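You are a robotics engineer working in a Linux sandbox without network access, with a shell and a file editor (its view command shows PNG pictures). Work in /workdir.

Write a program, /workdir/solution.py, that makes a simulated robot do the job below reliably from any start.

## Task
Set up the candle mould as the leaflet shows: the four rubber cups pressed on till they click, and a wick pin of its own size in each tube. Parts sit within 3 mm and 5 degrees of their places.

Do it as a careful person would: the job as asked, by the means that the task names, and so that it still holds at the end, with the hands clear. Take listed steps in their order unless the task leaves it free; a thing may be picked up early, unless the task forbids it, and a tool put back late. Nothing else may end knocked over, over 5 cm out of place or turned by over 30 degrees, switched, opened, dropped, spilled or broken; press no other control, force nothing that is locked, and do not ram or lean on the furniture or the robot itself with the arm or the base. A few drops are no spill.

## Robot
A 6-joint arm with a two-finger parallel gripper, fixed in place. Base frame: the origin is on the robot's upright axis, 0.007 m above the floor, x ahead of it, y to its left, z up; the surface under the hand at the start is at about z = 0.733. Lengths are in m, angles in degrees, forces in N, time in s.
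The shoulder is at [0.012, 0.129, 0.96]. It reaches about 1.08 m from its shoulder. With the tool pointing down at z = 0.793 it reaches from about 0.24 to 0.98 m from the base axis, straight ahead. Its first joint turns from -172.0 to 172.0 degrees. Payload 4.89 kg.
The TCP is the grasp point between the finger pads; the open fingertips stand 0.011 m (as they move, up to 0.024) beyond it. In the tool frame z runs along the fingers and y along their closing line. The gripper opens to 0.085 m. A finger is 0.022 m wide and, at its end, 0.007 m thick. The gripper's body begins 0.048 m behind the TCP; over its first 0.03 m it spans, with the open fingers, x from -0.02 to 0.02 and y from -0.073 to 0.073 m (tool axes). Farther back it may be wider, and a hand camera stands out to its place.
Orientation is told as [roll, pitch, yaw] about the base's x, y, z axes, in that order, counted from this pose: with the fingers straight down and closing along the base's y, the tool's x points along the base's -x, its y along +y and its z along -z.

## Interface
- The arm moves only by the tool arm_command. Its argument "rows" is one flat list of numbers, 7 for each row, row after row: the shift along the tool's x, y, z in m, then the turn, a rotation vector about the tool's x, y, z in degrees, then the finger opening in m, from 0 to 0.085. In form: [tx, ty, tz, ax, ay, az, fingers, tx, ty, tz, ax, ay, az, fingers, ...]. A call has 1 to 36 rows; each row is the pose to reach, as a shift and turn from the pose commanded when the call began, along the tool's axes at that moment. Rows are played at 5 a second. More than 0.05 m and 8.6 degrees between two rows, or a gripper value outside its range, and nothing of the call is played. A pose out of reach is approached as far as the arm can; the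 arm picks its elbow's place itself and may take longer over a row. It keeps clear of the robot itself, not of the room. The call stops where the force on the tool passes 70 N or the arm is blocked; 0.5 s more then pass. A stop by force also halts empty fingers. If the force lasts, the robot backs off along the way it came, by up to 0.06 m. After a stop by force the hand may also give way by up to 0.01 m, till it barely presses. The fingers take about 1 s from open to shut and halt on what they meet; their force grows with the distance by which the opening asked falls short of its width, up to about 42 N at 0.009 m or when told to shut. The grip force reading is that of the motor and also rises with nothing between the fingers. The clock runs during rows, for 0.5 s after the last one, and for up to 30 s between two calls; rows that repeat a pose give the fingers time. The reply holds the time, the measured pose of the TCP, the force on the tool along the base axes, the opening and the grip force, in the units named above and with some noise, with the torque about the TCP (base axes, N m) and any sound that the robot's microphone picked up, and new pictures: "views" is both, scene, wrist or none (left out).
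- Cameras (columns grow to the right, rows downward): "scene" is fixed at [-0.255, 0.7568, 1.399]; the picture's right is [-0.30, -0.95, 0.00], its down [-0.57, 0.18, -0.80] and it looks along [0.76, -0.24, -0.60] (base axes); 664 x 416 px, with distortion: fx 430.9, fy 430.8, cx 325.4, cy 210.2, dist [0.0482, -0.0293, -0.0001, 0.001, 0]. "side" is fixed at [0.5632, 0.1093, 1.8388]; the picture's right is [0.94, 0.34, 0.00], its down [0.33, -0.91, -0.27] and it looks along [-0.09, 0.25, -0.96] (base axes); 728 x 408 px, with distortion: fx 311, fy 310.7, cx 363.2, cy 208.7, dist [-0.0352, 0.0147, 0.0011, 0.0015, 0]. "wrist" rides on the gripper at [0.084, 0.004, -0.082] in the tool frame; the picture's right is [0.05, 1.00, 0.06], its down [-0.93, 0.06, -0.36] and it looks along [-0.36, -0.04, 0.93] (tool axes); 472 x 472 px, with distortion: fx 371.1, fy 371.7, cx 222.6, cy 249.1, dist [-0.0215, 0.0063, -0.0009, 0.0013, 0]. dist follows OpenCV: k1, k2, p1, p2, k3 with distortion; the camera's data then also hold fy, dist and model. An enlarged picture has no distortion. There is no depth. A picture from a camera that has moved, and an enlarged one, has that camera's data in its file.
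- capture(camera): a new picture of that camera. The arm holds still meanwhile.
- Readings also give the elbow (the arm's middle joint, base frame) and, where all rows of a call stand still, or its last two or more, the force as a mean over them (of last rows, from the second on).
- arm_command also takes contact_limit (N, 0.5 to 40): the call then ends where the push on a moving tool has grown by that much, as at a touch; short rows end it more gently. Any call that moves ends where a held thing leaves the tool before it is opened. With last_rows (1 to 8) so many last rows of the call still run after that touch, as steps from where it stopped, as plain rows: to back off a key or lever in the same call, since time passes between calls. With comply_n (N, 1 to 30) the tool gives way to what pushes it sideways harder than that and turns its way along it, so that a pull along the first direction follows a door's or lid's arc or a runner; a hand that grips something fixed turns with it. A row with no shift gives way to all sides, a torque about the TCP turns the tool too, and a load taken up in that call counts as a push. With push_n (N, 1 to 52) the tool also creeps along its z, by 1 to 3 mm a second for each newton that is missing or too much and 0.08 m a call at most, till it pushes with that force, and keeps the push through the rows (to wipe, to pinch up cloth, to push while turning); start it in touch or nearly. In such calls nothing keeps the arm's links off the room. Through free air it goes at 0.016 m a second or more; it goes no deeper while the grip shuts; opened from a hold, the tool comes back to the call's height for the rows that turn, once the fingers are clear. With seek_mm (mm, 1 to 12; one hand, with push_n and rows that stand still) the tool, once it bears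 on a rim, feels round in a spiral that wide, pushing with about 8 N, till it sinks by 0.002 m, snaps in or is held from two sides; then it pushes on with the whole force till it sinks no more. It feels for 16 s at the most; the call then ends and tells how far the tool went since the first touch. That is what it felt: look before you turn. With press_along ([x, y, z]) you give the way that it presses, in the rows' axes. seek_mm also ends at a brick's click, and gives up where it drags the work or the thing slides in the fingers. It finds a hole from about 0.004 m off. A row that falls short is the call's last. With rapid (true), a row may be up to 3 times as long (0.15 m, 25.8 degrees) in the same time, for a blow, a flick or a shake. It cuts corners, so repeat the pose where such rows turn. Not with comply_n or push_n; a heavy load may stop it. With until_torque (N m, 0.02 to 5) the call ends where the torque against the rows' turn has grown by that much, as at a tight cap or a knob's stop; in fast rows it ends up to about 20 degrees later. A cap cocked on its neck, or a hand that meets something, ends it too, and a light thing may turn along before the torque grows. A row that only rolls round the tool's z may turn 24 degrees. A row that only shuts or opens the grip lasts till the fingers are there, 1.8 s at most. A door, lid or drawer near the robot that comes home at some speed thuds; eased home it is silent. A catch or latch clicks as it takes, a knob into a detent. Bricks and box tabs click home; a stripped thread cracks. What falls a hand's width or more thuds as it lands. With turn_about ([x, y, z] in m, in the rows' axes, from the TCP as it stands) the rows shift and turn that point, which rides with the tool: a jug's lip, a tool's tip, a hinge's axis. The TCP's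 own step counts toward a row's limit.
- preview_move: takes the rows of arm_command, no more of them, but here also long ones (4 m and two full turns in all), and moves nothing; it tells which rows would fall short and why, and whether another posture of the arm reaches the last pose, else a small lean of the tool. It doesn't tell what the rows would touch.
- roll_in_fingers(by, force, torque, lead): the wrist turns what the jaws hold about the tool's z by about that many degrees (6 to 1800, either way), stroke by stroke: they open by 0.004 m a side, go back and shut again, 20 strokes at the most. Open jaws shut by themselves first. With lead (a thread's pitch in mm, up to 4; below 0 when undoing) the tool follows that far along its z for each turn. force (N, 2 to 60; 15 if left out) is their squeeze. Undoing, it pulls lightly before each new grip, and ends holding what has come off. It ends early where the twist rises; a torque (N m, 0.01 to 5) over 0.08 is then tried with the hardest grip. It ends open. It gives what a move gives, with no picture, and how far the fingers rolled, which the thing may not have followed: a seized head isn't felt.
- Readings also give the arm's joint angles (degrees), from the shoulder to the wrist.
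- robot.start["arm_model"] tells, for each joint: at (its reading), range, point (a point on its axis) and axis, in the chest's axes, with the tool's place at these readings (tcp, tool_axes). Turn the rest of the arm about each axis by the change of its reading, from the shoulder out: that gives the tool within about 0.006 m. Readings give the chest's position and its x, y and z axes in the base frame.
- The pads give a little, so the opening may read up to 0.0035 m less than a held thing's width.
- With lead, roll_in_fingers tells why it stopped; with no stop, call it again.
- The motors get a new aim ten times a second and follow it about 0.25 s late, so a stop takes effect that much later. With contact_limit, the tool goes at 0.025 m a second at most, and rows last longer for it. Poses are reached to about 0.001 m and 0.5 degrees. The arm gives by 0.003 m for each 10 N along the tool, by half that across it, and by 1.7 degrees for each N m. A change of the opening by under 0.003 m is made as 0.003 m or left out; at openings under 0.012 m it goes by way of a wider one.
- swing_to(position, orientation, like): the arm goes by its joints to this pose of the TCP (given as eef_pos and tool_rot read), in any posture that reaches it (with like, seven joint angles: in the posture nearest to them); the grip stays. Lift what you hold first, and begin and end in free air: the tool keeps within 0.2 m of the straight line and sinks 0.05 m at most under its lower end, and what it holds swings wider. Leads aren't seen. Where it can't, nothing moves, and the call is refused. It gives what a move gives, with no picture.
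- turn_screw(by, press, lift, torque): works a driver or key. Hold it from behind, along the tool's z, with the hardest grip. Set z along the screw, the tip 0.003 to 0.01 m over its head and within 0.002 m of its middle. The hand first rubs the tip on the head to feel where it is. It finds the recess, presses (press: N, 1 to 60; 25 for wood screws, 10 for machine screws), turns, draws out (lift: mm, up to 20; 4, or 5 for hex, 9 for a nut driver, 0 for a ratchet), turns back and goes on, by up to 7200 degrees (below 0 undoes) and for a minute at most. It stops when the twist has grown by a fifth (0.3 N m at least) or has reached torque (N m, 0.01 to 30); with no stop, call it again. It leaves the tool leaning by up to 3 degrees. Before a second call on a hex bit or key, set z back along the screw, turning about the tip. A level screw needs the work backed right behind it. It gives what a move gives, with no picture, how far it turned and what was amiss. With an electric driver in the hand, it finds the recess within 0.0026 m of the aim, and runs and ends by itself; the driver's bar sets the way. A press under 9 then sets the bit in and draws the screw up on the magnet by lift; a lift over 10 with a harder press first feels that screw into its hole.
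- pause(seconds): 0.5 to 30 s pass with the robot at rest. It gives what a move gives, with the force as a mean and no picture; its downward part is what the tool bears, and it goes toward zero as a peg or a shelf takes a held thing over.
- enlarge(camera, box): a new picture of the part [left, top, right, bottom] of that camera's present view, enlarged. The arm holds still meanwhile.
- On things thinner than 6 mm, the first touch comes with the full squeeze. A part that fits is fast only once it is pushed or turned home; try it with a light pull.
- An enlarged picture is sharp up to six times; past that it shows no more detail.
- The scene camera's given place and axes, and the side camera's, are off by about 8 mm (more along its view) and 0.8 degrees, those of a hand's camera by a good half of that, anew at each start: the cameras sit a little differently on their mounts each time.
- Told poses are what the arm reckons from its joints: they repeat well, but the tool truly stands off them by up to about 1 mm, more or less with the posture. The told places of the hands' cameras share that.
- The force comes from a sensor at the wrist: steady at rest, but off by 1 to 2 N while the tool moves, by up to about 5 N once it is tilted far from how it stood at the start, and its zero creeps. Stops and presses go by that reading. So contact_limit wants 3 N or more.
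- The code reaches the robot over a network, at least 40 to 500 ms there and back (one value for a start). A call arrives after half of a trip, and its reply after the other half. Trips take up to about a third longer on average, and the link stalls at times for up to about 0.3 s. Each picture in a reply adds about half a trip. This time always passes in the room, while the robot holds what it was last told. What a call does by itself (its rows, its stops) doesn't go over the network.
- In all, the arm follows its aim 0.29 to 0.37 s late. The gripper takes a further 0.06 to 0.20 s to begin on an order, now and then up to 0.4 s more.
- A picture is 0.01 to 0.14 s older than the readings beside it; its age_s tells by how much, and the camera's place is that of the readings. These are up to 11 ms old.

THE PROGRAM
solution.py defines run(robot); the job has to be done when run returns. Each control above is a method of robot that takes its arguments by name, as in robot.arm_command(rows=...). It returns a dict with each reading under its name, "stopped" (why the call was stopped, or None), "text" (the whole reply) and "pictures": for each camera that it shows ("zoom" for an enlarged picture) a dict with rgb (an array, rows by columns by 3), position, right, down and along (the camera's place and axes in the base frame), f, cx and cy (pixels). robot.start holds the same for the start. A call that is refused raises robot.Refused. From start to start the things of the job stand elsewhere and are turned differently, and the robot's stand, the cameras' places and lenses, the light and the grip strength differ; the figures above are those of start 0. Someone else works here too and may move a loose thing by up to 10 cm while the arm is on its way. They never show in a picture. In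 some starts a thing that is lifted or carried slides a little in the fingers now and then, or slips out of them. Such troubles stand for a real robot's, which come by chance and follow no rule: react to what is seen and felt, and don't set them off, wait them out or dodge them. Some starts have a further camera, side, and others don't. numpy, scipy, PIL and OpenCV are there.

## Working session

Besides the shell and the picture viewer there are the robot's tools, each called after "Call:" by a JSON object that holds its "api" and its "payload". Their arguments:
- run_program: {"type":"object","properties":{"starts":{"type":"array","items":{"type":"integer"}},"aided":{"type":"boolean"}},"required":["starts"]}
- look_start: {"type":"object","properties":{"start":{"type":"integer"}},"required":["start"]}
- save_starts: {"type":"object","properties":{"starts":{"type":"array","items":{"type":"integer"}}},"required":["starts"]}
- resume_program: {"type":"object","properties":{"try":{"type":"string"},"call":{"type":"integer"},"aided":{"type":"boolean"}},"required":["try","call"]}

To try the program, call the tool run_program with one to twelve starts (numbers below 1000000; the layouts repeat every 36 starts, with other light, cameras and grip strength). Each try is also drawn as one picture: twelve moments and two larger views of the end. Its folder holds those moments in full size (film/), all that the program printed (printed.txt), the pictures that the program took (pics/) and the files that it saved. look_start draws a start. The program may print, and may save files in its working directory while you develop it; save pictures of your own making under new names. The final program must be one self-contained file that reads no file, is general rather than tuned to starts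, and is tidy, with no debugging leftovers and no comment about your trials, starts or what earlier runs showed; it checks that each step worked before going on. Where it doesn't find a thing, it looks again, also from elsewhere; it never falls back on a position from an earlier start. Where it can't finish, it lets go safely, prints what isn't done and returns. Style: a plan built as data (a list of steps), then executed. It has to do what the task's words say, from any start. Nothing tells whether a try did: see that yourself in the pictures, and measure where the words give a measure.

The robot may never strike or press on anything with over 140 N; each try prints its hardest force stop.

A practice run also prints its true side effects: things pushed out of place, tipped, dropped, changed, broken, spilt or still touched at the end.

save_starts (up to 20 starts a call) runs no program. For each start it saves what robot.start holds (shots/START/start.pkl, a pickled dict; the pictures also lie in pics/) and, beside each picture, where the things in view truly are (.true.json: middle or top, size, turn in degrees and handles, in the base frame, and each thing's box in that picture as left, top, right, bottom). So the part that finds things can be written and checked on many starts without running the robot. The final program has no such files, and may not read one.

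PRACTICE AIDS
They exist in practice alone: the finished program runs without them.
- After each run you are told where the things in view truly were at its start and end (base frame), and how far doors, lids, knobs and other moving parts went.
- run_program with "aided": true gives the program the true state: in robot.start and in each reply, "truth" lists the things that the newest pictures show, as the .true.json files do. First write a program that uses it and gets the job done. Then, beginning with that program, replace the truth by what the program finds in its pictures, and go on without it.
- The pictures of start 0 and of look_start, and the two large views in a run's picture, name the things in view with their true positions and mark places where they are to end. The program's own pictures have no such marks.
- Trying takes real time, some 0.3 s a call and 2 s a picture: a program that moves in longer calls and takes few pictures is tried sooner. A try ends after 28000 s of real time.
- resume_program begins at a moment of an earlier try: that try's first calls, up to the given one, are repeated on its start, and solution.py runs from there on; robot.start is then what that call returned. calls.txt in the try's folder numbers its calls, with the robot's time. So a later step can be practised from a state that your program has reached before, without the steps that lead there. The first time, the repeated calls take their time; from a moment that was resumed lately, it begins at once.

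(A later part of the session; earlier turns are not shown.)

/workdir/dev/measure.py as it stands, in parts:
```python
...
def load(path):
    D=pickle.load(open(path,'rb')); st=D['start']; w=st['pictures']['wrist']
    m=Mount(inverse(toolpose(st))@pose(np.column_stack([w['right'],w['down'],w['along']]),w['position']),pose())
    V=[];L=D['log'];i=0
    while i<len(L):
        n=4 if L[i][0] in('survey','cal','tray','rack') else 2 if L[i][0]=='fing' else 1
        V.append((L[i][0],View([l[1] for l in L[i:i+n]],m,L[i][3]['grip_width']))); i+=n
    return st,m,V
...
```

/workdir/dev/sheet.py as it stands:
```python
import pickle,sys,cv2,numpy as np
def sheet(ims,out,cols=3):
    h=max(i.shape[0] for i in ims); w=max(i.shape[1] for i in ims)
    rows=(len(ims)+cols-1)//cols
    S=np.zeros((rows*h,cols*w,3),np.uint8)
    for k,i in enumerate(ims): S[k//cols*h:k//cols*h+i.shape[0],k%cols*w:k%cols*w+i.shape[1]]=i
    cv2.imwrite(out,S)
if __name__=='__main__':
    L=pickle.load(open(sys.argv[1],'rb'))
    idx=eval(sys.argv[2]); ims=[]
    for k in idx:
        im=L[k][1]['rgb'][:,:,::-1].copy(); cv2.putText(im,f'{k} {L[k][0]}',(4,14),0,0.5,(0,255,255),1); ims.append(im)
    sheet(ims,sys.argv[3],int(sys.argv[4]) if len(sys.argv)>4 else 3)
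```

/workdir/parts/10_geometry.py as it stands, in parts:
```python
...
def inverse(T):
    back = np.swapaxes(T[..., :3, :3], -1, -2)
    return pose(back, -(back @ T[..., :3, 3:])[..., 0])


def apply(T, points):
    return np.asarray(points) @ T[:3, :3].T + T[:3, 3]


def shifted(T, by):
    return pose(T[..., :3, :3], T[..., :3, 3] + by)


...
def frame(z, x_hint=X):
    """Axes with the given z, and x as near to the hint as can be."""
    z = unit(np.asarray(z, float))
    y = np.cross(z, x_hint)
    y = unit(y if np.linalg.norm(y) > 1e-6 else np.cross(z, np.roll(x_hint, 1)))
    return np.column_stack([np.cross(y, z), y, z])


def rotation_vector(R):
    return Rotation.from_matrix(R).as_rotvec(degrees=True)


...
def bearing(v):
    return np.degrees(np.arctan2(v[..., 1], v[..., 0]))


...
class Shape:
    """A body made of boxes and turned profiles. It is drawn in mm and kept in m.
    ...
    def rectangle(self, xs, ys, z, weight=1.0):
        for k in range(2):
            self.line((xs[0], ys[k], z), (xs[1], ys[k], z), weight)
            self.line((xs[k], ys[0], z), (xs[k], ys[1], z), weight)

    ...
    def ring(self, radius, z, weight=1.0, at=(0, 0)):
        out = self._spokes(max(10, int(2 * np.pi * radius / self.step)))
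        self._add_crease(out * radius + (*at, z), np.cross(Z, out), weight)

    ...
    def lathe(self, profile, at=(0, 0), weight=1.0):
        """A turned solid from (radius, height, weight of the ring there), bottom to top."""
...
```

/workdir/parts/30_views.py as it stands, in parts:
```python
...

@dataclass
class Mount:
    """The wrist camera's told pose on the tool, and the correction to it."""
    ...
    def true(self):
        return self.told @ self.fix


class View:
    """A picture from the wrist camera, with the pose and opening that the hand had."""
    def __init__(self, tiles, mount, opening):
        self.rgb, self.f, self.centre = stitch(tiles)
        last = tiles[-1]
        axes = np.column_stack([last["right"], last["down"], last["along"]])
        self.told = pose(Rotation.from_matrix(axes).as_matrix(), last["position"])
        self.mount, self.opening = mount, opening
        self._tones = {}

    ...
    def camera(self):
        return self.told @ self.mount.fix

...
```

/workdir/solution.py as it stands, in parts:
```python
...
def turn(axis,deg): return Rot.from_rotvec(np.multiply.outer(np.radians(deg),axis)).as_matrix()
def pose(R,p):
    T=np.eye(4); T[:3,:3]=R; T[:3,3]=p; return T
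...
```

View /workdir/start0/pics/000_side.png

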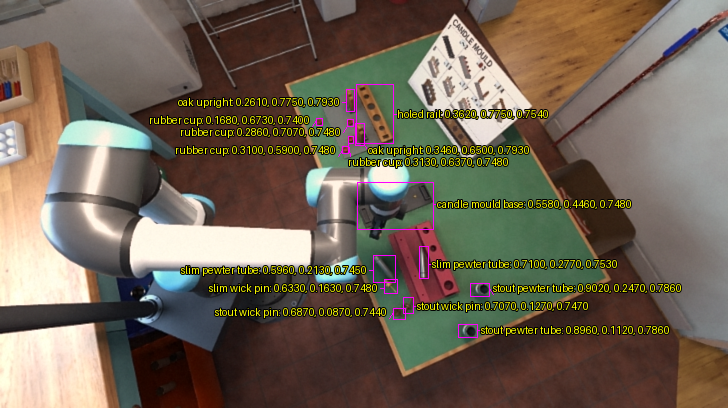

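```bash
cd /workdir && cat > dev/t4.py <<'EOF'
exec(open('dev/measure.py').read())
st,m,V=load('runs/006_start36/log.pkl')
for t in st['truth']: print(t)
ims=[v.rgb[:,:,::-1] for n,v in V if n=='survey'][1:4]
ims=[cv2.resize(i,(640,640),interpolation=cv2.INTER_AREA) for i in ims]
sheet(ims,'v/s36.png',3)
print([v.rgb.shape for n,v in V],[round(v.f) for n,v in V])
print({k:v for k,v in st.items() if k not in('pictures','truth','arm_model')})
EOF
python dev/t4.py; cat dev/par.json
```

```text
{'name': 'candle mould base', 'centre': [0.558, 0.446, 0.748], 'size': [0.268, 0.086, 0.031], 'yaw': -139.0, 'tilt': 0, 'foot_top_z': [0.733, 0.763]}
{'name': 'oak upright', 'centre': [0.262, 0.775, 0.793], 'size': [0.048, 0.013, 0.105], 'yaw': 132.0, 'tilt': 0, 'foot_top_z': [0.74, 0.846]}
{'name': 'oak upright', 'centre': [0.346, 0.65, 0.793], 'size': [0.048, 0.013, 0.105], 'yaw': 139.0, 'tilt': 0, 'foot_top_z': [0.74, 0.846]}
{'name': 'holed rail', 'centre': [0.362, 0.775, 0.754], 'size': [0.268, 0.05, 0.012], 'yaw': -48.0, 'tilt': 0, 'foot_top_z': [0.748, 0.76]}
{'name': 'slim pewter tube', 'centre': [0.596, 0.212, 0.745], 'size': [0.029, 0.029, 0.107], 'yaw': 55.0, 'tilt': 86, 'foot_top_z': [0.721, 0.769]}
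{'name': 'slim wick pin', 'centre': [0.516, 0.323, 0.748], 'size': [0.023, 0.023, 0.058], 'yaw': -100.0, 'tilt': 110, 'foot_top_z': [0.725, 0.77]}
{'name': 'stout pewter tube', 'centre': [0.896, 0.112, 0.786], 'size': [0.038, 0.038, 0.107], 'yaw': 151.0, 'tilt': 0, 'foot_top_z': [0.733, 0.84]}
{'name': 'stout wick pin', 'centre': [0.687, 0.086, 0.744], 'size': [0.033, 0.033, 0.058], 'yaw': 6.0, 'tilt': 68, 'foot_top_z': [0.716, 0.773]}
{'name': 'stout pewter tube', 'centre': [0.902, 0.246, 0.786], 'size': [0.038, 0.038, 0.107], 'yaw': 150.0, 'tilt': 0, 'foot_top_z': [0.733, 0.84]}
{'name': 'stout wick pin', 'centre': [0.707, 0.127, 0.747], 'size': [0.033, 0.033, 0.058], 'yaw': 172.0, 'tilt': 79, 'foot_top_z': [0.723, 0.771]}
{'name': 'slim pewter tube', 'centre': [0.71, 0.277, 0.753], 'size': [0.029, 0.029, 0.107], 'yaw': 20.0, 'tilt': 86, 'foot_top_z': [0.732, 0.773]}
{'name': 'slim wick pin', 'centre': [0.633, 0.163, 0.748], 'size': [0.023, 0.023, 0.058], 'yaw': -116.0, 'tilt': 110, 'foot_top_z': [0.725, 0.77]}
{'name': 'rubber cup', 'centre': [0.168, 0.673, 0.74], 'size': [0.021, 0.021, 0.015], 'yaw': -38.0, 'tilt': 0, 'foot_top_z': [0.733, 0.748]}
{'name': 'rubber cup', 'centre': [0.287, 0.707, 0.748], 'size': [0.021, 0.021, 0.015], 'yaw': -6.0, 'tilt': 0, 'foot_top_z': [0.74, 0.756]}
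{'name': 'rubber cup', 'centre': [0.314, 0.637, 0.748], 'size': [0.021, 0.021, 0.015], 'yaw': 64.0, 'tilt': 0, 'foot_top_z': [0.74, 0.756]}
{'name': 'rubber cup', 'centre': [0.311, 0.59, 0.748], 'size': [0.021, 0.021, 0.015], 'yaw': 156.0, 'tilt': 0, 'foot_top_z': [0.74, 0.756]}
[(906, 906, 3), (906, 906, 3), (906, 906, 3), (906, 906, 3), (906, 906, 3), (906, 906, 3), (906, 906, 3), (906, 906, 3)] [675, 675, 675, 675, 675, 675, 675, 675]
{'stopped': None, 'text': 'time_s: 0.0\neef_pos: [0.1307, 0.4725, 1.0694]\ntool_rot: [0.0, 0.0, -0.1]\nforce: [0.0, 0.0, 0.0]\nwrist_torque: [0.0, 0.0, 0.0]\ngrip_width: 0.0851\ngripper_force: 0.1\njoint angles: [65.2, -3.6, 0.0, 104.3, 100.8, 90.0, 65.3]\nelbow: [0.0429, -0.021, 1.384]\nchest position: [0.0, 0.0002, 0.96]\nchest axes: [[1.0, -0.0004, 0.0], [0.0004, 1.0, 0.0], [0.0, 0.0, 1.0]]', 'time_s': 0.0, 'eef_pos': [0.1307, 0.4725, 1.0694], 'tool_rot': [0.0, 0.0, -0.1], 'force': [0.0, 0.0, 0.0], 'wrist_torque': [0.0, 0.0, 0.0], 'grip_width': 0.0851, 'gripper_force': 0.1, 'joint angles': [65.2, -3.6, 0.0, 104.3, 100.8, 90.0, 65.3], 'elbow': [0.0429, -0.021, 1.384], 'chest position': [0.0, 0.0002, 0.96], 'chest axes': [[1.0, -0.0004, 0.0], [0.0004, 1.0, 0.0], [0.0, 0.0, 1.0]]}
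{"base": {"L": 139.4, "W": 44.6, "H": 11.7, "sx": 122, "ow": 11.7, "ol": 29.5, "iw": 7.6, "il": 25.55, "top": 32, "p": 29, "p2": 81, "sr": 3.6, "sh": 16.9, "st": 3, "sz": 18.65}}
```

View /workdir/v/s36.png

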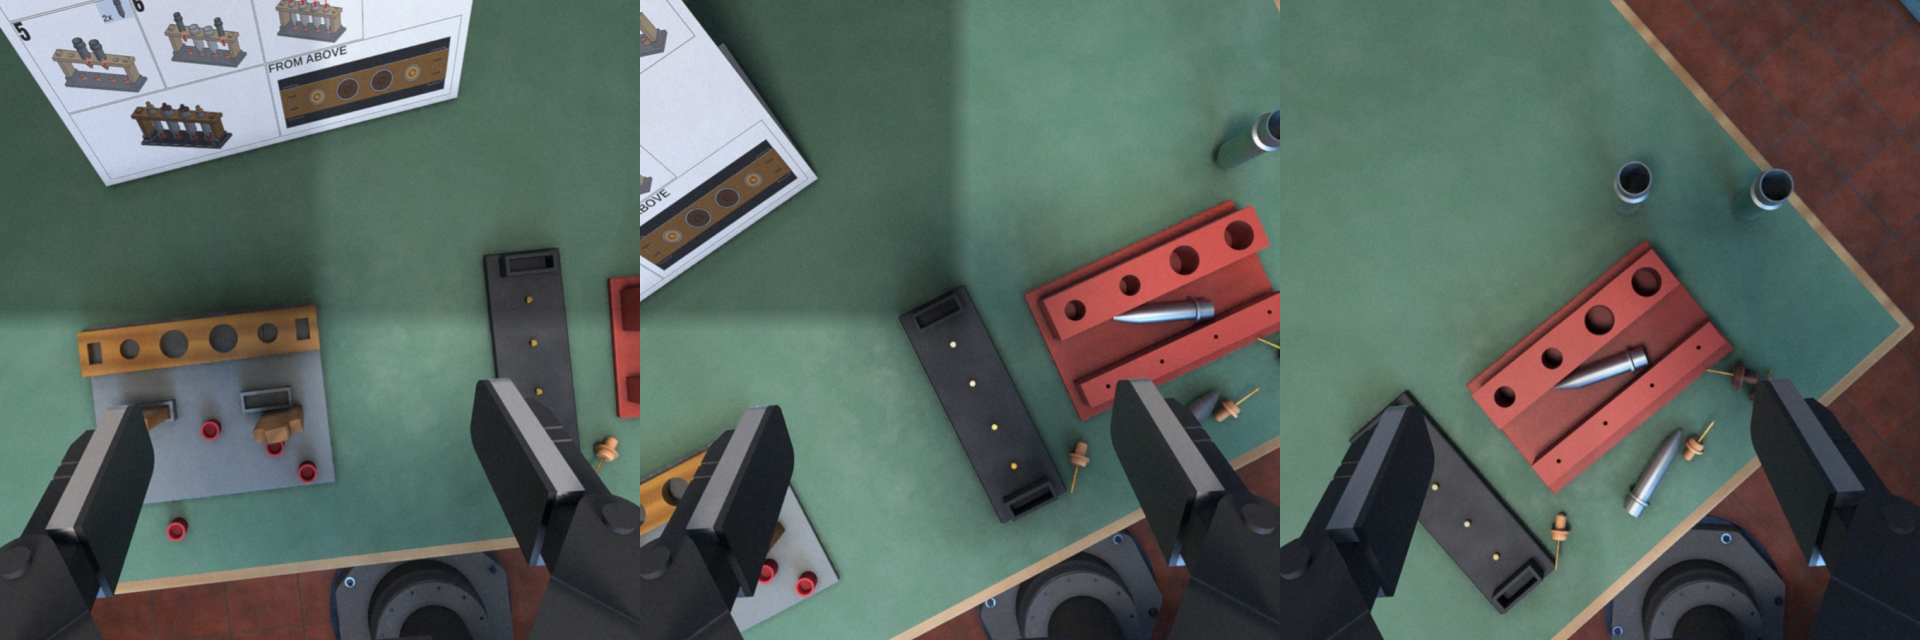

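```bash
cd /workdir && cat > parts/20_kit.py <<'EOF'
# ---------------------------------------------------------------- the kit and the hand

STUDS = (-81, -29, 29, 81)
SOCKETS = (-122, 122)
RACK_HOLES = (-104, -35.6, 32.6, 101)
BORE = {"slim": 10.3, "stout": 15.3}
OPEN = 0.085


def draw_socket(shape, x, inner, outer, zs):
    for side in (-1, 1):
        shape.box((x + side * inner[0], x + side * outer[0]), (-outer[1], outer[1]), zs)
        shape.box((x - outer[0], x + outer[0]), (side * inner[1], side * outer[1]), zs)
    for (a, b), z, weight in ((inner, zs[1], 1), (outer, zs[1], 1), (outer, zs[0], 0.3)):
        shape.rectangle((x - a, x + a), (-b, b), z, weight)


def draw_base(shape):
    shape.box((-139.4, 139.4), (-44.6, 44.6), (0, 11.7), top=0.3, foot=0.1)
    for x in SOCKETS:
        draw_socket(shape, x, (7.6, 25.55), (11.7, 29.5), (11.7, 32))
    shape.step = 1.2
    for x in STUDS:
        shape.lathe([(3.6, 11.7, 0.3), (3.6, 16.9, 1), (3, 18.65, 1)], at=(x, 0))


def draw_cup(shape):
    shape.lathe([(11, 0, 1), (11, 16, 1)])
    shape.ring(8.4, 16)


def draw_upright(shape):
    shape.box((-24.8, 24.8), (-6.8, 6.8), (0, 90), sides=1, foot=1)
    shape.box((-11.9, 11.9), (-6.9, 6.9), (90, 108), top=0.3, sides=1)
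    shape.box((-10, 10), (-6.9, 6.9), (108, 110), top=1)
    for side in (-1, 1):
        shape.rectangle((side * 11.9, side * 24.8), (-6.8, 6.8), 90)


def draw_rail(shape):
    shape.box((-140, 140), (-26, 26), (0, 12), top=1, sides=1, foot=1)
    shape.step = 2.5
    for x in SOCKETS:
        shape.rectangle((x - 7.6, x + 7.6), (-12.6, 12.6), 12)
    for x, size in zip(STUDS, ("slim", "stout", "stout", "slim")):
        shape.ring(BORE[size] + 1.5, 12, at=(x, 0))


def draw_tube(shape, size):
    body, collar, neck = BORE[size] + np.array([0.7, 4.7, 1.5])
    shape.lathe([(3, 0, 1), (body, 28, 0), (body, 92, 0.3), (collar, 92, 1), (collar, 95, 1),
                 (neck, 95, 0.3), (neck, 112, 1)])
    shape.ring(BORE[size], 112)


def draw_pin(shape, size):
    lead, plug, disc = BORE[size] + np.array([-3, -1, 1.7])
    shape.lathe([(1.5, 0, 0.1), (1.5, 33, 0), (lead, 33, 1), (plug, 36, 0), (plug, 40, 0.3), (disc, 40, 1),
                 (disc, 43, 1), (6, 43, 0.3), (6, 59, 0.5), (4, 61, 1)])


def draw_rack(shape):
    shape.box((-142, 142), (-80, 80), (0, 8), top=1, foot=0.3)
    shape.box((-132, 132), (26, 76), (8, 48.5), top=1, sides=1, foot=0.3)
    shape.box((-132, 132), (-59.5, -29.5), (8, 42), top=1, sides=1, foot=0.3)
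    for x, radius in zip(RACK_HOLES, (12, 12, 17, 17)):
        shape.ring(radius, 48.5, at=(x, 51))
        shape.ring(2.4, 42, 0.5, at=(x, -44.5))


def draw_tray(shape):
    shape.box((-140, 140), (-110, 106), (0, 8), top=1, foot=0.3)
    for x in (-70, 70):
        draw_socket(shape, x, (26, 8), (30, 12), (8, 24))
        shape.box((x, x * 9 / 7), (50, 105), (8, 16))


DRAWINGS = {"base": (draw_base, 4), "rail": (draw_rail, 4), "rack": (draw_rack, 4), "tray": (draw_tray, 4),
            "upright": (draw_upright, 2), "cup": (draw_cup, 1.5), "tube": (draw_tube, 2), "pin": (draw_pin, 1.5)}


@lru_cache(maxsize=64)
def model(kind, scale):
    """The shape of a kind of thing, such as "cup" or "slim pin", standing on its origin."""
    *size, family = kind.split()
    draw, step = DRAWINGS[family]
    shape = Shape(scale, step)
    draw(shape, *size)
    return shape


@dataclass
class Kit:
    """What all things share: their size against the drawings, and the height of the table."""
    scale: float
    level: float


@dataclass(eq=False)
class Thing:
    kind: str
    pose: np.ndarray
    kit: Kit

    @property
    def family(self):
        return self.kind.split()[-1]

    @property
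    def shape(self):
        return model(self.kind, round(self.kit.scale, 4))

    @property
    def middle(self):
        return apply(self.pose, self.shape.middle)

    @property
    def skin(self):
        return apply(self.pose, self.shape.skin)

    @property
    def axis(self):
        return self.pose[:3, 2]

    def at(self, T):
        return Thing(self.kind, T, self.kit)

    def point(self, x, y, z):
        """Where a point of the drawing (mm) is in the base frame."""
        return apply(self.pose, np.multiply((x, y, z), self.shape.mm))


def tip_reach(opening):
    """How far the fingertips stand beyond the TCP; they swing forward as they shut."""
    return np.sqrt(0.0575 ** 2 - (opening / 2 - 0.0055) ** 2) - 0.033


@lru_cache(maxsize=None)
def hand_shape(opening):
    shape, half, tip = Shape(), opening / 2 / MM, tip_reach(opening) / MM
    for side in (-1, 1):
        for width, thickness, start, end in ((11, 8, 0, 38), (8, 14, 4, 40), (10, 22, 28, 45), (20, 31, 38, 75)):
            shape.box((-width, width), (side * half, side * (half + thickness)), (tip - end, tip - start))
    return shape


EOF
cat > parts/40_arm.py <<'EOF'
# ---------------------------------------------------------------- the arm

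FINGERS_DOWN = np.diag([-1.0, 1.0, -1.0])


class Kinematics:
    """The arm in the posture that it starts in: elbow up, wrist unflipped."""

    def __init__(self, start):
        arm, chest = start["arm_model"], np.array(start["chest position"])
        points, axes = np.array(arm["point"]) + chest, np.array(arm["axis"])
        self.origin = np.r_[points[0, :2], points[1, 2]]
        self.upper_arm = np.linalg.norm(np.cross(points[3] - points[1], axes[1]))
        self.forearm = np.linalg.norm(np.cross(points[4] - points[3], axes[1]))
        self.aside = (points[6] - points[0]) @ axes[1]
        self.wrist = abs((points[6] - points[5]) @ axes[5])
        self.hand = (np.array(arm["tcp"]) + chest - points[5]) @ axes[6]

    def solve(self, T):
        """For tool poses: the wrist's (pitch, yaw, roll), the arm's stretch, and the wrist's three housings."""
        x, z = T[..., :3, 0], T[..., :3, 2]
        centre = T[..., :3, 3] - self.hand * z - self.origin
        radius = np.maximum(np.linalg.norm(centre[..., :2], axis=-1), abs(self.aside))
        swing = np.arctan2(centre[..., 1], centre[..., 0]) - np.arcsin(self.aside / radius)
        ahead = np.multiply.outer(np.cos(swing), X) + np.multiply.outer(np.sin(swing), Y)
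        left = np.cross(Z, ahead)
        pitch = np.arctan2(-np.sum(z * ahead, -1), -z[..., 2])
        yaw = np.arccos(np.clip(np.sum(z * left, -1), -1, 1))
        link = ahead * np.cos(pitch)[..., None] - Z * np.sin(pitch)[..., None]
        roll = np.arctan2(-np.sum(x * np.cross(z, link), -1), -np.sum(x * link, -1))
        knee = centre - self.wrist * link
        end = knee - self.aside * left
        stretch = np.linalg.norm(end, axis=-1) / (self.upper_arm + self.forearm)
        housings = np.stack([centre, knee, end], axis=-2) + self.origin
        return np.degrees(np.stack([pitch, yaw, roll], axis=-1)), stretch, housings

    def reaches(self, T):
        angles, stretch, _ = self.solve(T)
        return np.all(np.abs(angles - (0, 90, 0)) < (88, 62, 170), axis=-1) & (stretch > 0.36) & (stretch < 0.988)

    def tool_pose(self, places, angles):
        """Tool poses from places of the TCP and the wrist's angles."""
        (pitch, yaw, roll), out = np.transpose(angles), places - self.origin
        aside = self.aside + self.hand * np.cos(np.radians(yaw))
        swing = bearing(out) - np.degrees(np.arcsin(np.clip(aside / np.linalg.norm(out[..., :2], axis=-1), -1, 1)))
        return pose(turn(Z, swing) @ turn(Y, pitch) @ turn(X, 90 - yaw) @ FINGERS_DOWN @ turn(Z, roll), places)

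    def sweep(self, a, b):
        """Rows from one pose to another, in an arc round the robot and with the wrist turning evenly."""
        ends = np.array([a, b])
        out = ends[:, :3, 3] - self.origin
        ends = np.column_stack([np.hypot(*out[:, :2].T), bearing(out), out[:, 2], self.solve(ends)[0]])
        for count in range(2, 200):
            marks = np.linspace(*ends, count)
            places = turn(Z, marks[:, 1])[:, :, 0] * marks[:, :1] + Z * marks[:, 2:3] + self.origin
            poses = self.tool_pose(places, marks[:, 3:])
            if np.all(row_count(poses[:-1], poses[1:]) <= 1):
                break
        return poses[1:]


def row_count(a, b, stride=0.044):
    step = inverse(a) @ b
    turning = np.linalg.norm(rotation_vector(step[..., :3, :3]), axis=-1)
    return np.maximum(np.linalg.norm(step[..., :3, 3], axis=-1) / stride, turning / 7.8)


def straight(a, b, stride=0.044):
    """Rows along a straight line from one pose to another."""
    shares = np.linspace(0, 1, int(row_count(a, b, stride)) + 2)[1:, None]
    step = inverse(a) @ b
    spin = Rotation.from_rotvec(shares * rotation_vector(step[:3, :3]), degrees=True)
    return a @ pose(spin.as_matrix(), shares * step[:3, 3])


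class Arm:
    """Moves the tool and takes pictures with the wrist camera."""

    ROWS_PER_CALL = 22

    def __init__(self, robot):
        self.robot, self.reading, self.asked = robot, robot.start, OPEN
        self.kinematics = Kinematics(robot.start)
        self.lens = robot.start["pictures"]["wrist"]
        self.mount = Mount(inverse(self.tool) @ camera_pose(self.lens), pose())

    @property
    def tool(self):
        rotation = Rotation.from_euler("xyz", self.reading["tool_rot"], degrees=True).as_matrix()
        return pose(rotation @ FINGERS_DOWN, self.reading["eef_pos"])

    @property
    def opening(self):
        return self.reading["grip_width"]

    @property
    def force(self):
        return np.array(self.reading["force"])

    def play(self, poses, **options):
        """Sends the tool through the poses. Tells whether it went on without a stop."""
        origin = self.tool
        for first in range(0, len(poses), self.ROWS_PER_CALL):
            batch = np.array(poses[first:first + self.ROWS_PER_CALL])
            steps = inverse(origin) @ batch
            rows = np.column_stack([steps[:, :3, 3], rotation_vector(steps[:, :3, :3]), [self.asked] * len(steps)])
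            self.reading = self.robot.arm_command(rows=rows.ravel().tolist(), **options)
            if self.reading["stopped"]:
                return False
            origin = batch[-1]
        return True

    def slide(self, goal, stride=0.02, **options):
        return self.play([*straight(self.tool, goal, stride), goal], **options)

    def set_fingers(self, opening):
        self.asked = float(np.clip(opening, 0, OPEN))
        self.reading = self.robot.arm_command(rows=([0.0] * 6 + [self.asked]) * 2)

    def _view(self, boxes):
        tiles = [self.robot.enlarge(camera="wrist", box=[int(round(n)) for n in box])["pictures"]["zoom"]
                 for box in boxes]
        return View(tiles, self.mount, self.opening)

    def look_wide(self, sharp=False):
        """The camera's whole view; a sharp one is joined from four enlarged quarters."""
        size = np.array(self.lens["rgb"].shape[1::-1])
        part = size // 2 + 8 if sharp else size
        corners = sorted(set(product(*zip((0, 0), size - part))))
        return self._view([(*corner, *(corner + part)) for corner in corners])

    def look_at(self, points, margin=0.012):
        """An enlarged view that holds the points."""
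        size = np.array(self.lens["rgb"].shape[1::-1])
        local = apply(inverse(self.tool @ self.mount.true), points)
        depth = np.maximum(local[:, 2:], 0.02)
        low, high = (extreme((local[:, :2] + side * margin) / depth, axis=0) * self.lens["f"]
                     + (self.lens["cx"], self.lens["cy"]) for extreme, side in ((np.min, -1), (np.max, 1)))
        low, high = np.clip([low, high], 0, size)
        half = int(np.clip((high - low).max() / 2, 40, size.min() / 2))
        middle = np.round(np.clip((low + high) / 2, half, size - half))
        return self._view([(*(middle - half), *(middle + half))])


EOF
python - <<'EOF'
p='/workdir/parts/30_views.py'; s=open(p).read()
s=s.replace('''        last = tiles[-1]
        axes = np.column_stack([last["right"], last["down"], last["along"]])
        self.told = pose(Rotation.from_matrix(axes).as_matrix(), last["position"])
        self.mount, self.opening = mount, opening
''','''        self.told, self.mount, self.opening = camera_pose(tiles[-1]), mount, opening
''').replace('''@dataclass
class Mount''','''def camera_pose(picture):
    axes = np.column_stack([picture["right"], picture["down"], picture["along"]])
    return pose(Rotation.from_matrix(axes).as_matrix(), picture["position"])


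@dataclass
class Mount''')
open(p,'w').write(s)
EOF
cat > dev/exp1.py <<'EOF'
import sys,pickle,time
def run(robot):
    sys.stdout=open('out.txt','w',buffering=1); np.set_printoptions(suppress=True)
    A=Arm(robot); TR=robot.start['truth']; K=A.kinematics
    def say(tag):
        r=A.reading; extra=[l for l in r['text'].split('\n') if l.split(':')[0] not in('time_s','eef_pos','tool_rot','force','wrist_torque','grip_width','gripper_force','joint angles','elbow','chest position','chest axes')]
        print(tag,r['time_s'],'z %.1f'%((r['eef_pos'][2]-z0)*1000),r['force'],r['grip_width'],r['gripper_force'],r['stopped'],extra,[k for k in r if k not in robot.start])
    b=[t for t in TR if 'base' in t['name']][0]; z0=b['foot_top_z'][0]; kit=Kit(b['size'][0]/.28,z0); mm=kit.scale*MM
    B=Thing('base',pose(turn(Z,b['yaw']),[*b['centre'][:2],z0]),kit)
    def travel(T):
        a=A.tool; h=z0+0.26; a1=shifted(a,Z*(h-a[2,3])); b1=shifted(T,Z*(h-T[2,3]))
        A.play([*straight(a,a1),*K.sweep(a1,b1),*straight(b1,T),T,T])
    def down(p,yaw):
        C=[pose(turn(Z,yaw+k)@FINGERS_DOWN,p) for k in(0,180)]
        return min(C,key=lambda T:abs(K.solve(T)[0][2]))
    def pick(t,yaw,w,tipz,sq=0.004):
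        T=down([*t['centre'][:2],t['foot_top_z'][0]+tipz+tip_reach(w)],yaw); A.asked=w+0.012
        travel(shifted(T,Z*.04)); A.slide(T,contact_limit=6); say('at'); A.set_fingers(w-sq); say('grip %.4f'%w)
    def truth(name):
        r=robot.capture(camera='wrist'); 
        for t in r['truth']:
            if name in t['name'] or 'base' in t['name']: print('   ',t['name'],(apply(inverse(B.pose),t['centre'])/mm).round(1),t['tilt'],t['yaw'])
    cups=[t for t in TR if 'cup' in t['name']]
    cups=[c for c in cups if min(np.linalg.norm(np.subtract(c['centre'],o['centre'])[:2]) for o in TR if o is not c)>0.045]
    for c,x,err in zip(cups,(-29,29,81,-81),(0,0.002,0.003,0)):
        w=22*mm; pick(c,bearing(np.array(c['centre']))+90,w,0.006)
        T=down(B.point(x,0,12)+Z*(0.006+tip_reach(w))+X*err,b['yaw']); travel(shifted(T,Z*.015)); say('hover'); A.look_at(B.point(x,0,20)[None],.03)
        A.slide(shifted(T,-Z*.003),.002,contact_limit=4); say('touch')
        for k in range(8):
            A.slide(shifted(A.tool,-Z*.002),.002); say('press')
            if 'click' in A.reading['text'] or abs(A.force[2])>45: break
        A.set_fingers(w+.012); say('open'); A.slide(shifted(T,Z*.04)); A.look_at(B.point(x,0,20)[None],.03); truth('cup')
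    for u,x in zip([t for t in TR if 'upright' in t['name']],SOCKETS):
        w=14*mm; pick(u,u['yaw'],w,0.075,.009)
        T=down(B.point(x,0,12)+Z*(0.075+tip_reach(w)),b['yaw']+90); travel(shifted(T,Z*.028)); say('hover'); A.look_wide()
        A.slide(shifted(T,-Z*.003),.002,contact_limit=4); say('touch, want %.1f'%((T[2,3]-z0)*1000))
        if A.tool[2,3]>T[2,3]+.003:
            A.play([A.tool]*3,push_n=10,seek_mm=4); say('seek')
        A.set_fingers(w+.012); say('open'); A.slide(shifted(T,Z*.06)); truth('upright')
    for u in [t for t in TR if 'rail' in t['name']]:
        w=52*mm; pick(u,u['yaw'],w,-0.003,.009)
        T=down(B.point(0,0,102)+Z*(-0.003+tip_reach(w)),b['yaw']); travel(shifted(T,Z*.028)); say('hover'); A.look_wide()
        A.slide(shifted(T,-Z*.003),.002,contact_limit=4); say('touch, want %.1f'%((T[2,3]-z0)*1000)); print(A.reading['wrist_torque'])
        if A.tool[2,3]>T[2,3]+.003:
            A.play([A.tool]*3,push_n=10,seek_mm=4); say('seek'); print(A.reading['wrist_torque'])
        A.set_fingers(w+.012); say('open'); A.slide(shifted(T,Z*.06)); truth('rail')
    for u,x in zip([t for t in TR if 'stout pewter' in t['name']],(-29,29)):
        w=33.6*mm; pick(u,bearing(np.array(u['centre'])),w,98*mm)
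        T=down(B.point(x,0,22)+Z*(98*mm+tip_reach(w)),b['yaw']); travel(shifted(T,Z*.10)); say('hover'); A.look_wide()
        A.slide(shifted(T,-Z*.003),.005,contact_limit=4); say('touch, want %.1f'%((T[2,3]-z0)*1000))
        A.set_fingers(w+.012); say('open'); A.slide(shifted(T,Z*.06)); truth('stout pewter')
EOF
cat parts/*.py dev/exp1.py > solution.py; python - <<'EOF'
import json,glob,numpy as np,pickle
for s in range(36):
    T={}
    for f in glob.glob(f'/workdir/shots/{s}/**/*.true.json',recursive=True):
        d=json.load(open(f)); d=d if isinstance(d,list) else d.get('things',d)
        for t in d: T[(t['name'],tuple(np.round(t['centre'],2)))]=t
    T=list(T.values())
    iso=lambda c:min(np.linalg.norm(np.subtract(c['centre'],o['centre'])[:2]) for o in T if o is not c)
    print(s,len(T),[round(iso(c)*1000) for c in T if 'cup' in c['name']],[round(np.hypot(*c['centre'][:2]),2).item() for c in T if 'stout pew' in c['name']],end=' | ')
EOF
```

```text
0 16 [123, 72, 35, 47] [0.9, 0.94] | 1 16 [79, 66, 62, 86] [0.98, 0.73] | 2 16 [99, 88, 48, 52] [0.91, 1.07] | 3 16 [136, 71, 85, 110] [0.81, 0.86] | 4 16 [161, 69, 53, 58] [1.11, 1.0] | 5 16 [106, 52, 65, 52] [1.02, 1.03] | 6 16 [65, 128, 53, 65] [1.06, 0.82] | 7 16 [147, 52, 95, 48] [0.83, 1.02] | 8 16 [148, 89, 58, 88] [0.91, 0.8] | 9 16 [57, 89, 48, 48] [0.81, 0.74] | 10 16 [116, 64, 57, 57] [0.71, 0.81] | 11 16 [70, 43, 43, 58] [0.74, 0.97] | 12 16 [57, 66, 50, 58] [1.0, 0.79] | 13 16 [85, 85, 48, 48] [0.77, 0.96] | 14 16 [163, 72, 60, 89] [0.87, 0.67] | 15 16 [74, 48, 74, 48] [0.74, 0.82] | 16 16 [152, 53, 55, 101] [1.02, 0.77] | 17 16 [105, 53, 56, 53] [0.87, 1.01] | 18 16 [116, 70, 61, 61] [0.73, 0.81] | 19 16 [133, 74, 72, 75] [1.02, 0.94] | 20 16 [139, 56, 73, 57] [0.97, 1.02] | 21 16 [92, 49, 49, 96] [0.85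, 0.99] | 22 16 [120, 58, 71, 56] [0.89, 0.92] | 23 16 [130, 57, 91, 67] [1.0, 0.98] | 24 16 [71, 44, 44, 44] [0.85, 0.92] | 25 16 [114, 43, 43, 64] [0.74, 0.92] | 26 16 [74, 80, 61, 109] [0.91, 0.84] | 27 16 [43, 47, 47, 98] [0.66, 0.8] | 28 16 [47, 75, 75, 84] [0.87, 0.76] | 29 16 [61, 98, 34, 34] [0.88, 0.6] | 30 16 [107, 85, 75, 75] [0.96, 0.73] | 31 16 [49, 36, 36, 57] [0.9, 0.76] | 32 16 [58, 88, 62, 62] [0.8, 0.67] | 33 16 [67, 59, 59, 50] [1.03, 1.01] | 34 16 [144, 57, 52, 52] [0.86, 0.99] | 35 16 [144, 64, 71, 84] [0.87, 0.75] | 
```

Call:
{"api": "run_program", "payload": {"starts": [3], "aided": true}}

```text
start 3: the program ran to its end; ended at 339 s after 135 calls; force stops 0; side effects: cm tube2 on the floor; cm right was pushed out of place; cm left was pushed out of place; picture: runs/007_start3/film.png
truly, at the start (base frame, m): candle mould base middle [0.711, 0.503, 0.752], turned -152.0 degrees; oak upright middle [0.34, 0.779, 0.796], turned 131.0 degrees; oak upright middle [0.425, 0.681, 0.796], turned 131.0 degrees; holed rail middle [0.437, 0.778, 0.758], turned -49.0 degrees; slim pewter tube middle [0.726, 0.339, 0.755], turned -131.0 degrees; slim wick pin middle [0.784, 0.226, 0.775], turned 83.0 degrees; stout pewter tube middle [0.804, 0.054, 0.789], turned -124.0 degrees; stout wick pin middle [0.949, 0.26, 0.748], turned -18.0 degrees; stout pewter tube middle [0.852, 0.098, 0.789], turned -24.0 degrees; stout wick pin middle [0.785, 0.121, 0.748], turned 49.0 degrees; slim pewter tube middle [0.696, 0.171, 0.749], turned -136.0 degrees; slim wick pin middle [0.617, 0.276, 0.752], turned -34.0 degrees; rubber cup middle [0.253, 0.884, 0.745], turned -51.0 degrees; rubber cup middle [0.362, 0.649, 0.752], turned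 -6.0 degrees; rubber cup middle [0.483, 0.619, 0.745], turned -140.0 degrees; rubber cup middle [0.4, 0.546, 0.745], turned 148.0 degrees
truly, at the end (base frame, m): candle mould base middle [0.886, 0.336, 0.752], turned -150.0 degrees; oak upright middle [0.72, 0.542, 0.796], turned 107.0 degrees; oak upright middle [0.763, 0.42, 0.796], turned 107.0 degrees; holed rail middle [0.818, 0.497, 0.758], turned -73.0 degrees; slim pewter tube middle [0.85, 0.206, 0.755], turned -146.0 degrees; slim wick pin middle [0.894, 0.102, 0.775], turned 79.0 degrees; stout pewter tube middle [0.732, 0.478, 0.761], turned -30.0 degrees; stout wick pin middle [0.949, 0.26, 0.748], turned -18.0 degrees; stout pewter tube middle [1.629, -0.398, 0.014], turned -120.0 degrees; stout wick pin middle [0.785, 0.121, 0.748], turned 49.0 degrees; slim pewter tube middle [0.696, 0.171, 0.749], turned -136.0 degrees; slim wick pin middle [0.619, 0.274, 0.752], turned -33.0 degrees; rubber cup middle [0.253, 0.882, 0.745], turned -52.0 degrees; rubber cup middle [0.694, 0.411, 0.752], turned -29.0 degrees; rubber cup middle [0.765, 0.326, 0.745], turned 124.0 degrees; rubber cup middle [0.767, 0.534, 0.755], turned 126.0 degrees
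```

```bash
cd /workdir && cut -c1-220 runs/007_start3/out.txt | head -48
```

```text
at 13.3 z 30.2 [0.0, 0.0, 0.3] 0.0324 0.1 None ["joints allow a turn about the tool's z of: [90.0, -260.0]"] ["joints allow a turn about the tool's z of"]
grip 0.0204 14.9 z 31.0 [0.3, 0.5, 1.8] 0.0176 3.7 None ['mean force: [0.03, 0.12, 0.98]', "joints allow a turn about the tool's z of: [90.0, -260.0]"] ['mean force', "joints allow a turn about the tool's z of"]
hover 18.6 z 24.6 [-0.6, -1.7, 11.1] 0.018 5.7 None ['mean force: [-0.48, -1.14, 9.98]', "joints allow a turn about the tool's z of: [90.0, -260.0]"] ['mean force', "joints allow a turn about the tool's z of"]
touch 20.1 z 24.7 [1.0, -0.7, 2.3] 0.0176 3.8 stopped in row 3: the force on the tool changed by as much as was asked; the commanded pose now lies on the row's line, as far along as the tool got ["joints allow a turn abo
press 21.4 z 24.6 [0.1, -1.5, 4.3] 0.0176 4.0 None ["joints allow a turn about the tool's z of: [90.0, -260.0]"] ["joints allow a turn about the tool's z of"]
press 22.8 z 24.6 [-0.5, -2.3, 8.0] 0.0176 3.6 None ["joints allow a turn about the tool's z of: [90.0, -260.0]"] ["joints allow a turn about the tool's z of"]
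press 24.1 z 24.6 [-0.8, -3.3, 11.3] 0.0176 3.6 None ["joints allow a turn about the tool's z of: [90.0, -260.0]"] ["joints allow a turn about the tool's z of"]
press 25.4 z 24.6 [-0.8, -4.1, 14.6] 0.0176 3.6 None ["joints allow a turn about the tool's z of: [90.0, -260.0]"] ["joints allow a turn about the tool's z of"]
press 26.8 z 24.6 [-1.3, -5.0, 18.0] 0.0176 2.8 None ["joints allow a turn about the tool's z of: [90.0, -260.0]"] ["joints allow a turn about the tool's z of"]
press 28.2 z 24.6 [-1.5, -6.1, 21.5] 0.0176 3.1 None ["joints allow a turn about the tool's z of: [90.0, -260.0]"] ["joints allow a turn about the tool's z of"]
press 29.5 z 24.6 [-2.0, -6.6, 24.8] 0.0176 4.2 None ["joints allow a turn about the tool's z of: [90.0, -260.0]"] ["joints allow a turn about the tool's z of"]
press 30.9 z 24.6 [-2.1, -7.1, 28.3] 0.0176 4.4 None ["joints allow a turn about the tool's z of: [90.0, -260.0]"] ["joints allow a turn about the tool's z of"]
open 33.4 z 24.4 [-0.1, 0.0, 0.1] 0.0324 0.0 None ['mean force: [0.08, -0.24, 0.22]', "joints allow a turn about the tool's z of: [90.0, -260.0]"] ['mean force', "joints allow a turn about the tool's z of"]
    candle mould base [-82.  247.3  16.2] 0 -150.0
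    rubber cup [ 243.9 -591.9    8.6] 0 -52.0
    rubber cup [55.9 77.6 16.2] 0 -31.0
    rubber cup [ 38.1 195.6   8.6] 0 124.0
    rubber cup [ 274.5 -194.8    8.6] 0 134.0
at 49.4 z 38.2 [0.1, -0.3, 0.4] 0.0324 0.0 None ["joints allow a turn about the tool's z of: [90.0, -250.0]"] ["joints allow a turn about the tool's z of"]
grip 0.0204 51.0 z 38.2 [0.1, -0.3, 0.4] 0.0164 0.1 None ['mean force: [-0.04, -0.38, 0.51]', "joints allow a turn about the tool's z of: [90.0, -250.0]"] ['mean force', "joints allow a turn about the tool's z of"]
hover 56.1 z 58.4 [-0.1, -0.2, 0.2] 0.0164 0.1 None ['mean force: [0.28, 0.08, -0.2]', "joints allow a turn about the tool's z of: [170.0, -170.0]"] ['mean force', "joints allow a turn about the tool's z of"]
touch 59.3 z 38.6 [0.2, -0.1, 0.7] 0.0164 0.0 None ["joints allow a turn about the tool's z of: [170.0, -170.0]"] ["joints allow a turn about the tool's z of"]
press 60.7 z 36.7 [0.3, -0.3, 0.4] 0.0164 0.1 None ["joints allow a turn about the tool's z of: [170.0, -170.0]"] ["joints allow a turn about the tool's z of"]
press 62.1 z 34.4 [0.3, 0.0, 0.7] 0.0164 0.0 None ["joints allow a turn about the tool's z of: [170.0, -170.0]"] ["joints allow a turn about the tool's z of"]
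press 63.5 z 32.5 [0.2, -0.4, 0.7] 0.0164 0.1 None ["joints allow a turn about the tool's z of: [170.0, -170.0]"] ["joints allow a turn about the tool's z of"]
press 64.9 z 32.0 [-0.4, -0.8, 3.3] 0.0164 0.1 None ["joints allow a turn about the tool's z of: [170.0, -170.0]"] ["joints allow a turn about the tool's z of"]
press 66.2 z 32.0 [-1.7, -1.3, 6.1] 0.0164 0.1 None ["joints allow a turn about the tool's z of: [170.0, -170.0]"] ["joints allow a turn about the tool's z of"]
press 67.6 z 32.0 [-2.7, -2.0, 10.2] 0.0164 0.0 None ["joints allow a turn about the tool's z of: [170.0, -170.0]"] ["joints allow a turn about the tool's z of"]
press 68.9 z 31.9 [-3.6, -2.5, 13.8] 0.0164 0.1 None ["joints allow a turn about the tool's z of: [170.0, -170.0]"] ["joints allow a turn about the tool's z of"]
press 70.3 z 31.9 [-4.5, -3.3, 17.9] 0.0164 0.1 None ["joints allow a turn about the tool's z of: [170.0, -170.0]"] ["joints allow a turn about the tool's z of"]
open 72.5 z 32.0 [0.2, -0.1, 0.6] 0.0324 0.0 None ['mean force: [0.21, -0.22, 0.8]', "joints allow a turn about the tool's z of: [170.0, -170.0]"] ['mean force', "joints allow a turn about the tool's z of"]
    candle mould base [-82.  247.3  16.2] 0 -150.0
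    rubber cup [ 243.9 -591.9    8.6] 0 -52.0
    rubber cup [55.9 77.6 16.2] 0 -31.0
    rubber cup [ 38.1 195.6   8.6] 0 124.0
    rubber cup [ 274.5 -194.8    8.6] 0 134.0
at 82.1 z 30.3 [-0.1, -0.4, 0.4] 0.0324 0.1 None ["joints allow a turn about the tool's z of: [90.0, -250.0]"] ["joints allow a turn about the tool's z of"]
grip 0.0204 83.6 z 30.4 [-0.1, -0.2, 0.8] 0.0164 0.0 None ['mean force: [-0.06, -0.18, 0.49]', "joints allow a turn about the tool's z of: [90.0, -250.0]"] ['mean force', "joints allow a turn about the tool's z of"]
hover 88.8 z 57.1 [0.2, -0.6, 0.3] 0.0164 0.1 None ['mean force: [0.38, -0.31, -0.12]', "joints allow a turn about the tool's z of: [170.0, -170.0]"] ['mean force', "joints allow a turn about the tool's z of"]
touch 92.0 z 38.1 [0.1, 0.0, 0.3] 0.0164 0.2 None ["joints allow a turn about the tool's z of: [170.0, -170.0]"] ["joints allow a turn about the tool's z of"]
press 93.4 z 36.1 [0.1, -0.3, 0.6] 0.0164 0.2 None ["joints allow a turn about the tool's z of: [170.0, -170.0]"] ["joints allow a turn about the tool's z of"]
press 94.7 z 34.1 [0.2, -0.2, 0.5] 0.0164 0.0 None ["joints allow a turn about the tool's z of: [170.0, -170.0]"] ["joints allow a turn about the tool's z of"]
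press 96.1 z 32.1 [0.2, -0.3, 0.7] 0.0164 0.1 None ["joints allow a turn about the tool's z of: [170.0, -170.0]"] ["joints allow a turn about the tool's z of"]
press 97.2 z 31.8 [-0.7, -0.3, 3.9] 0.0164 0.1 None ["joints allow a turn about the tool's z of: [170.0, -170.0]"] ["joints allow a turn about the tool's z of"]
press 98.4 z 31.7 [-2.2, -1.5, 8.5] 0.0164 0.0 None ["joints allow a turn about the tool's z of: [170.0, -170.0]"] ["joints allow a turn about the tool's z of"]
press 99.7 z 31.7 [-3.3, -2.0, 12.8] 0.0164 0.4 None ["joints allow a turn about the tool's z of: [170.0, -170.0]"] ["joints allow a turn about the tool's z of"]
press 101.1 z 31.7 [-4.7, -2.9, 16.8] 0.0164 0.0 None ["joints allow a turn about the tool's z of: [170.0, -170.0]"] ["joints allow a turn about the tool's z of"]
press 102.4 z 31.7 [-5.4, -3.3, 18.5] 0.0164 0.1 None ["joints allow a turn about the tool's z of: [170.0, -170.0]"] ["joints allow a turn about the tool's z of"]
```

View /workdir/runs/007_start3/film.png

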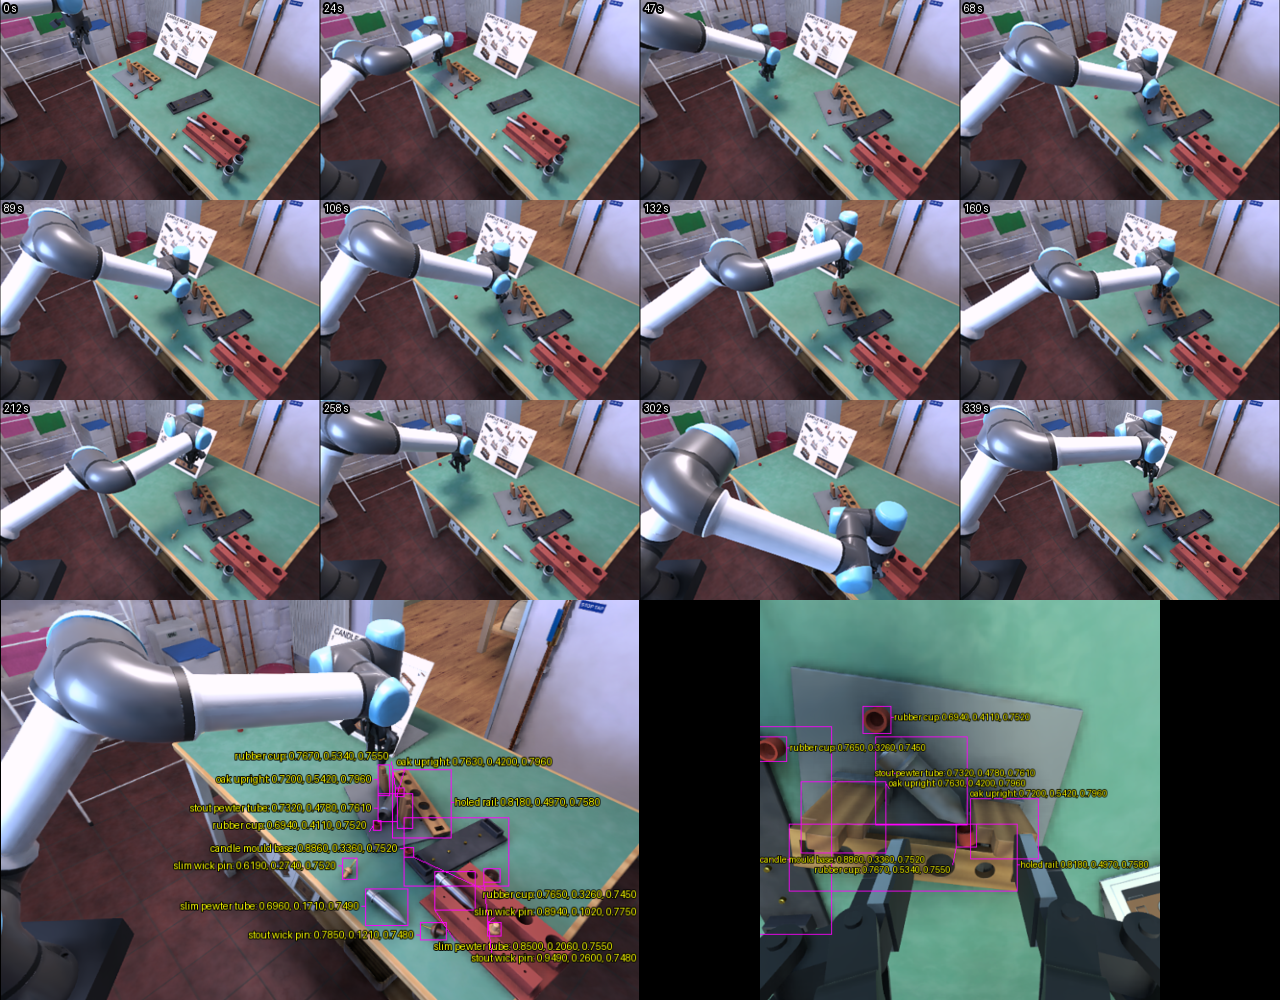

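```bash
cd /workdir && sed -n 1,8p runs/007_start3/calls.txt | cut -c1-200; python - <<'EOF'
p='/workdir/parts/40_arm.py'; s=open(p).read()
old=s[s.index('    def play(self'):s.index('    def slide(self')]
new='''    def play(self, poses, **options):
        """Sends the tool through the poses. Tells whether it got to the last one without a stop."""
        for first in range(0, len(poses), self.ROWS_PER_CALL):
            batch = np.array(poses[first:first + self.ROWS_PER_CALL])
            steps = inverse(self.tool) @ batch
            rows = np.column_stack([steps[:, :3, 3], rotation_vector(steps[:, :3, :3]), [self.asked] * len(steps)])
            self.reading = self.robot.arm_command(rows=rows.ravel().tolist(), **options)
            if self.reading["stopped"] or row_count(self.tool, batch[-1]) > 0.15:
                return False
        return True

'''
open(p,'w').write(s.replace(old,new))
p='/workdir/dev/exp1.py'; s=open(p).read()
s=s.replace('''h=z0+0.26; a1=shifted(a,Z*(h-a[2,3])); b1=shifted(T,Z*(h-T[2,3]))
        A.play([*straight(a,a1),*K.sweep(a1,b1),*straight(b1,T),T,T])''','''h=z0+0.26; a1=shifted(a,Z*(h-a[2,3])); b1=shifted(T,Z*(h-T[2,3]))
        while not K.reaches(a1): a1=shifted(a1,-Z*.01); assert a1[2,3]>z0+.12
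        while not K.reaches(b1): b1=shifted(b1,-Z*.01); assert b1[2,3]>z0+.12
        assert A.play([*straight(a,a1),a1]); assert A.play([*K.sweep(A.tool,b1),b1]),A.reading['text']; assert A.play([*straight(A.tool,T),T,T]),A.reading['text']''')
s=s.replace("'chest axes')]","'chest axes','mean force') and 'joints allow' not in l]").replace(",[k for k in r if k not in robot.start])",",[k for k in r if k not in robot.start and k[:4] not in('mean','join')])")
s=s.replace("A=Arm(robot);","A=Arm(robot); A.ROWS_PER_CALL=36;")
open(p,'w').write(s)
EOF
cat parts/*.py > /tmp/lib.py; python - <<'EOF'
exec(open('/tmp/lib.py').read()); import pickle
K=Kinematics(pickle.load(open('/workdir/shots/3/start.pkl','rb')))
print([(h,round(float(K.solve(pose(FINGERS_DOWN,[.253,.884,.737+h]))[1]),3)) for h in(.03,.15,.2,.26)])
EOF
cat parts/*.py dev/exp1.py > solution.py
```

```text
1 3.1 s arm_command
2 13.3 s arm_command
3 14.9 s arm_command
4 16.6 s arm_command
5 18.6 s arm_command
6 18.7 s enlarge
7 20.1 s arm_command
8 21.4 s arm_command
[(0.03, 0.975), (0.15, 0.995), (0.2, 1.009), (0.26, 1.031)]
```

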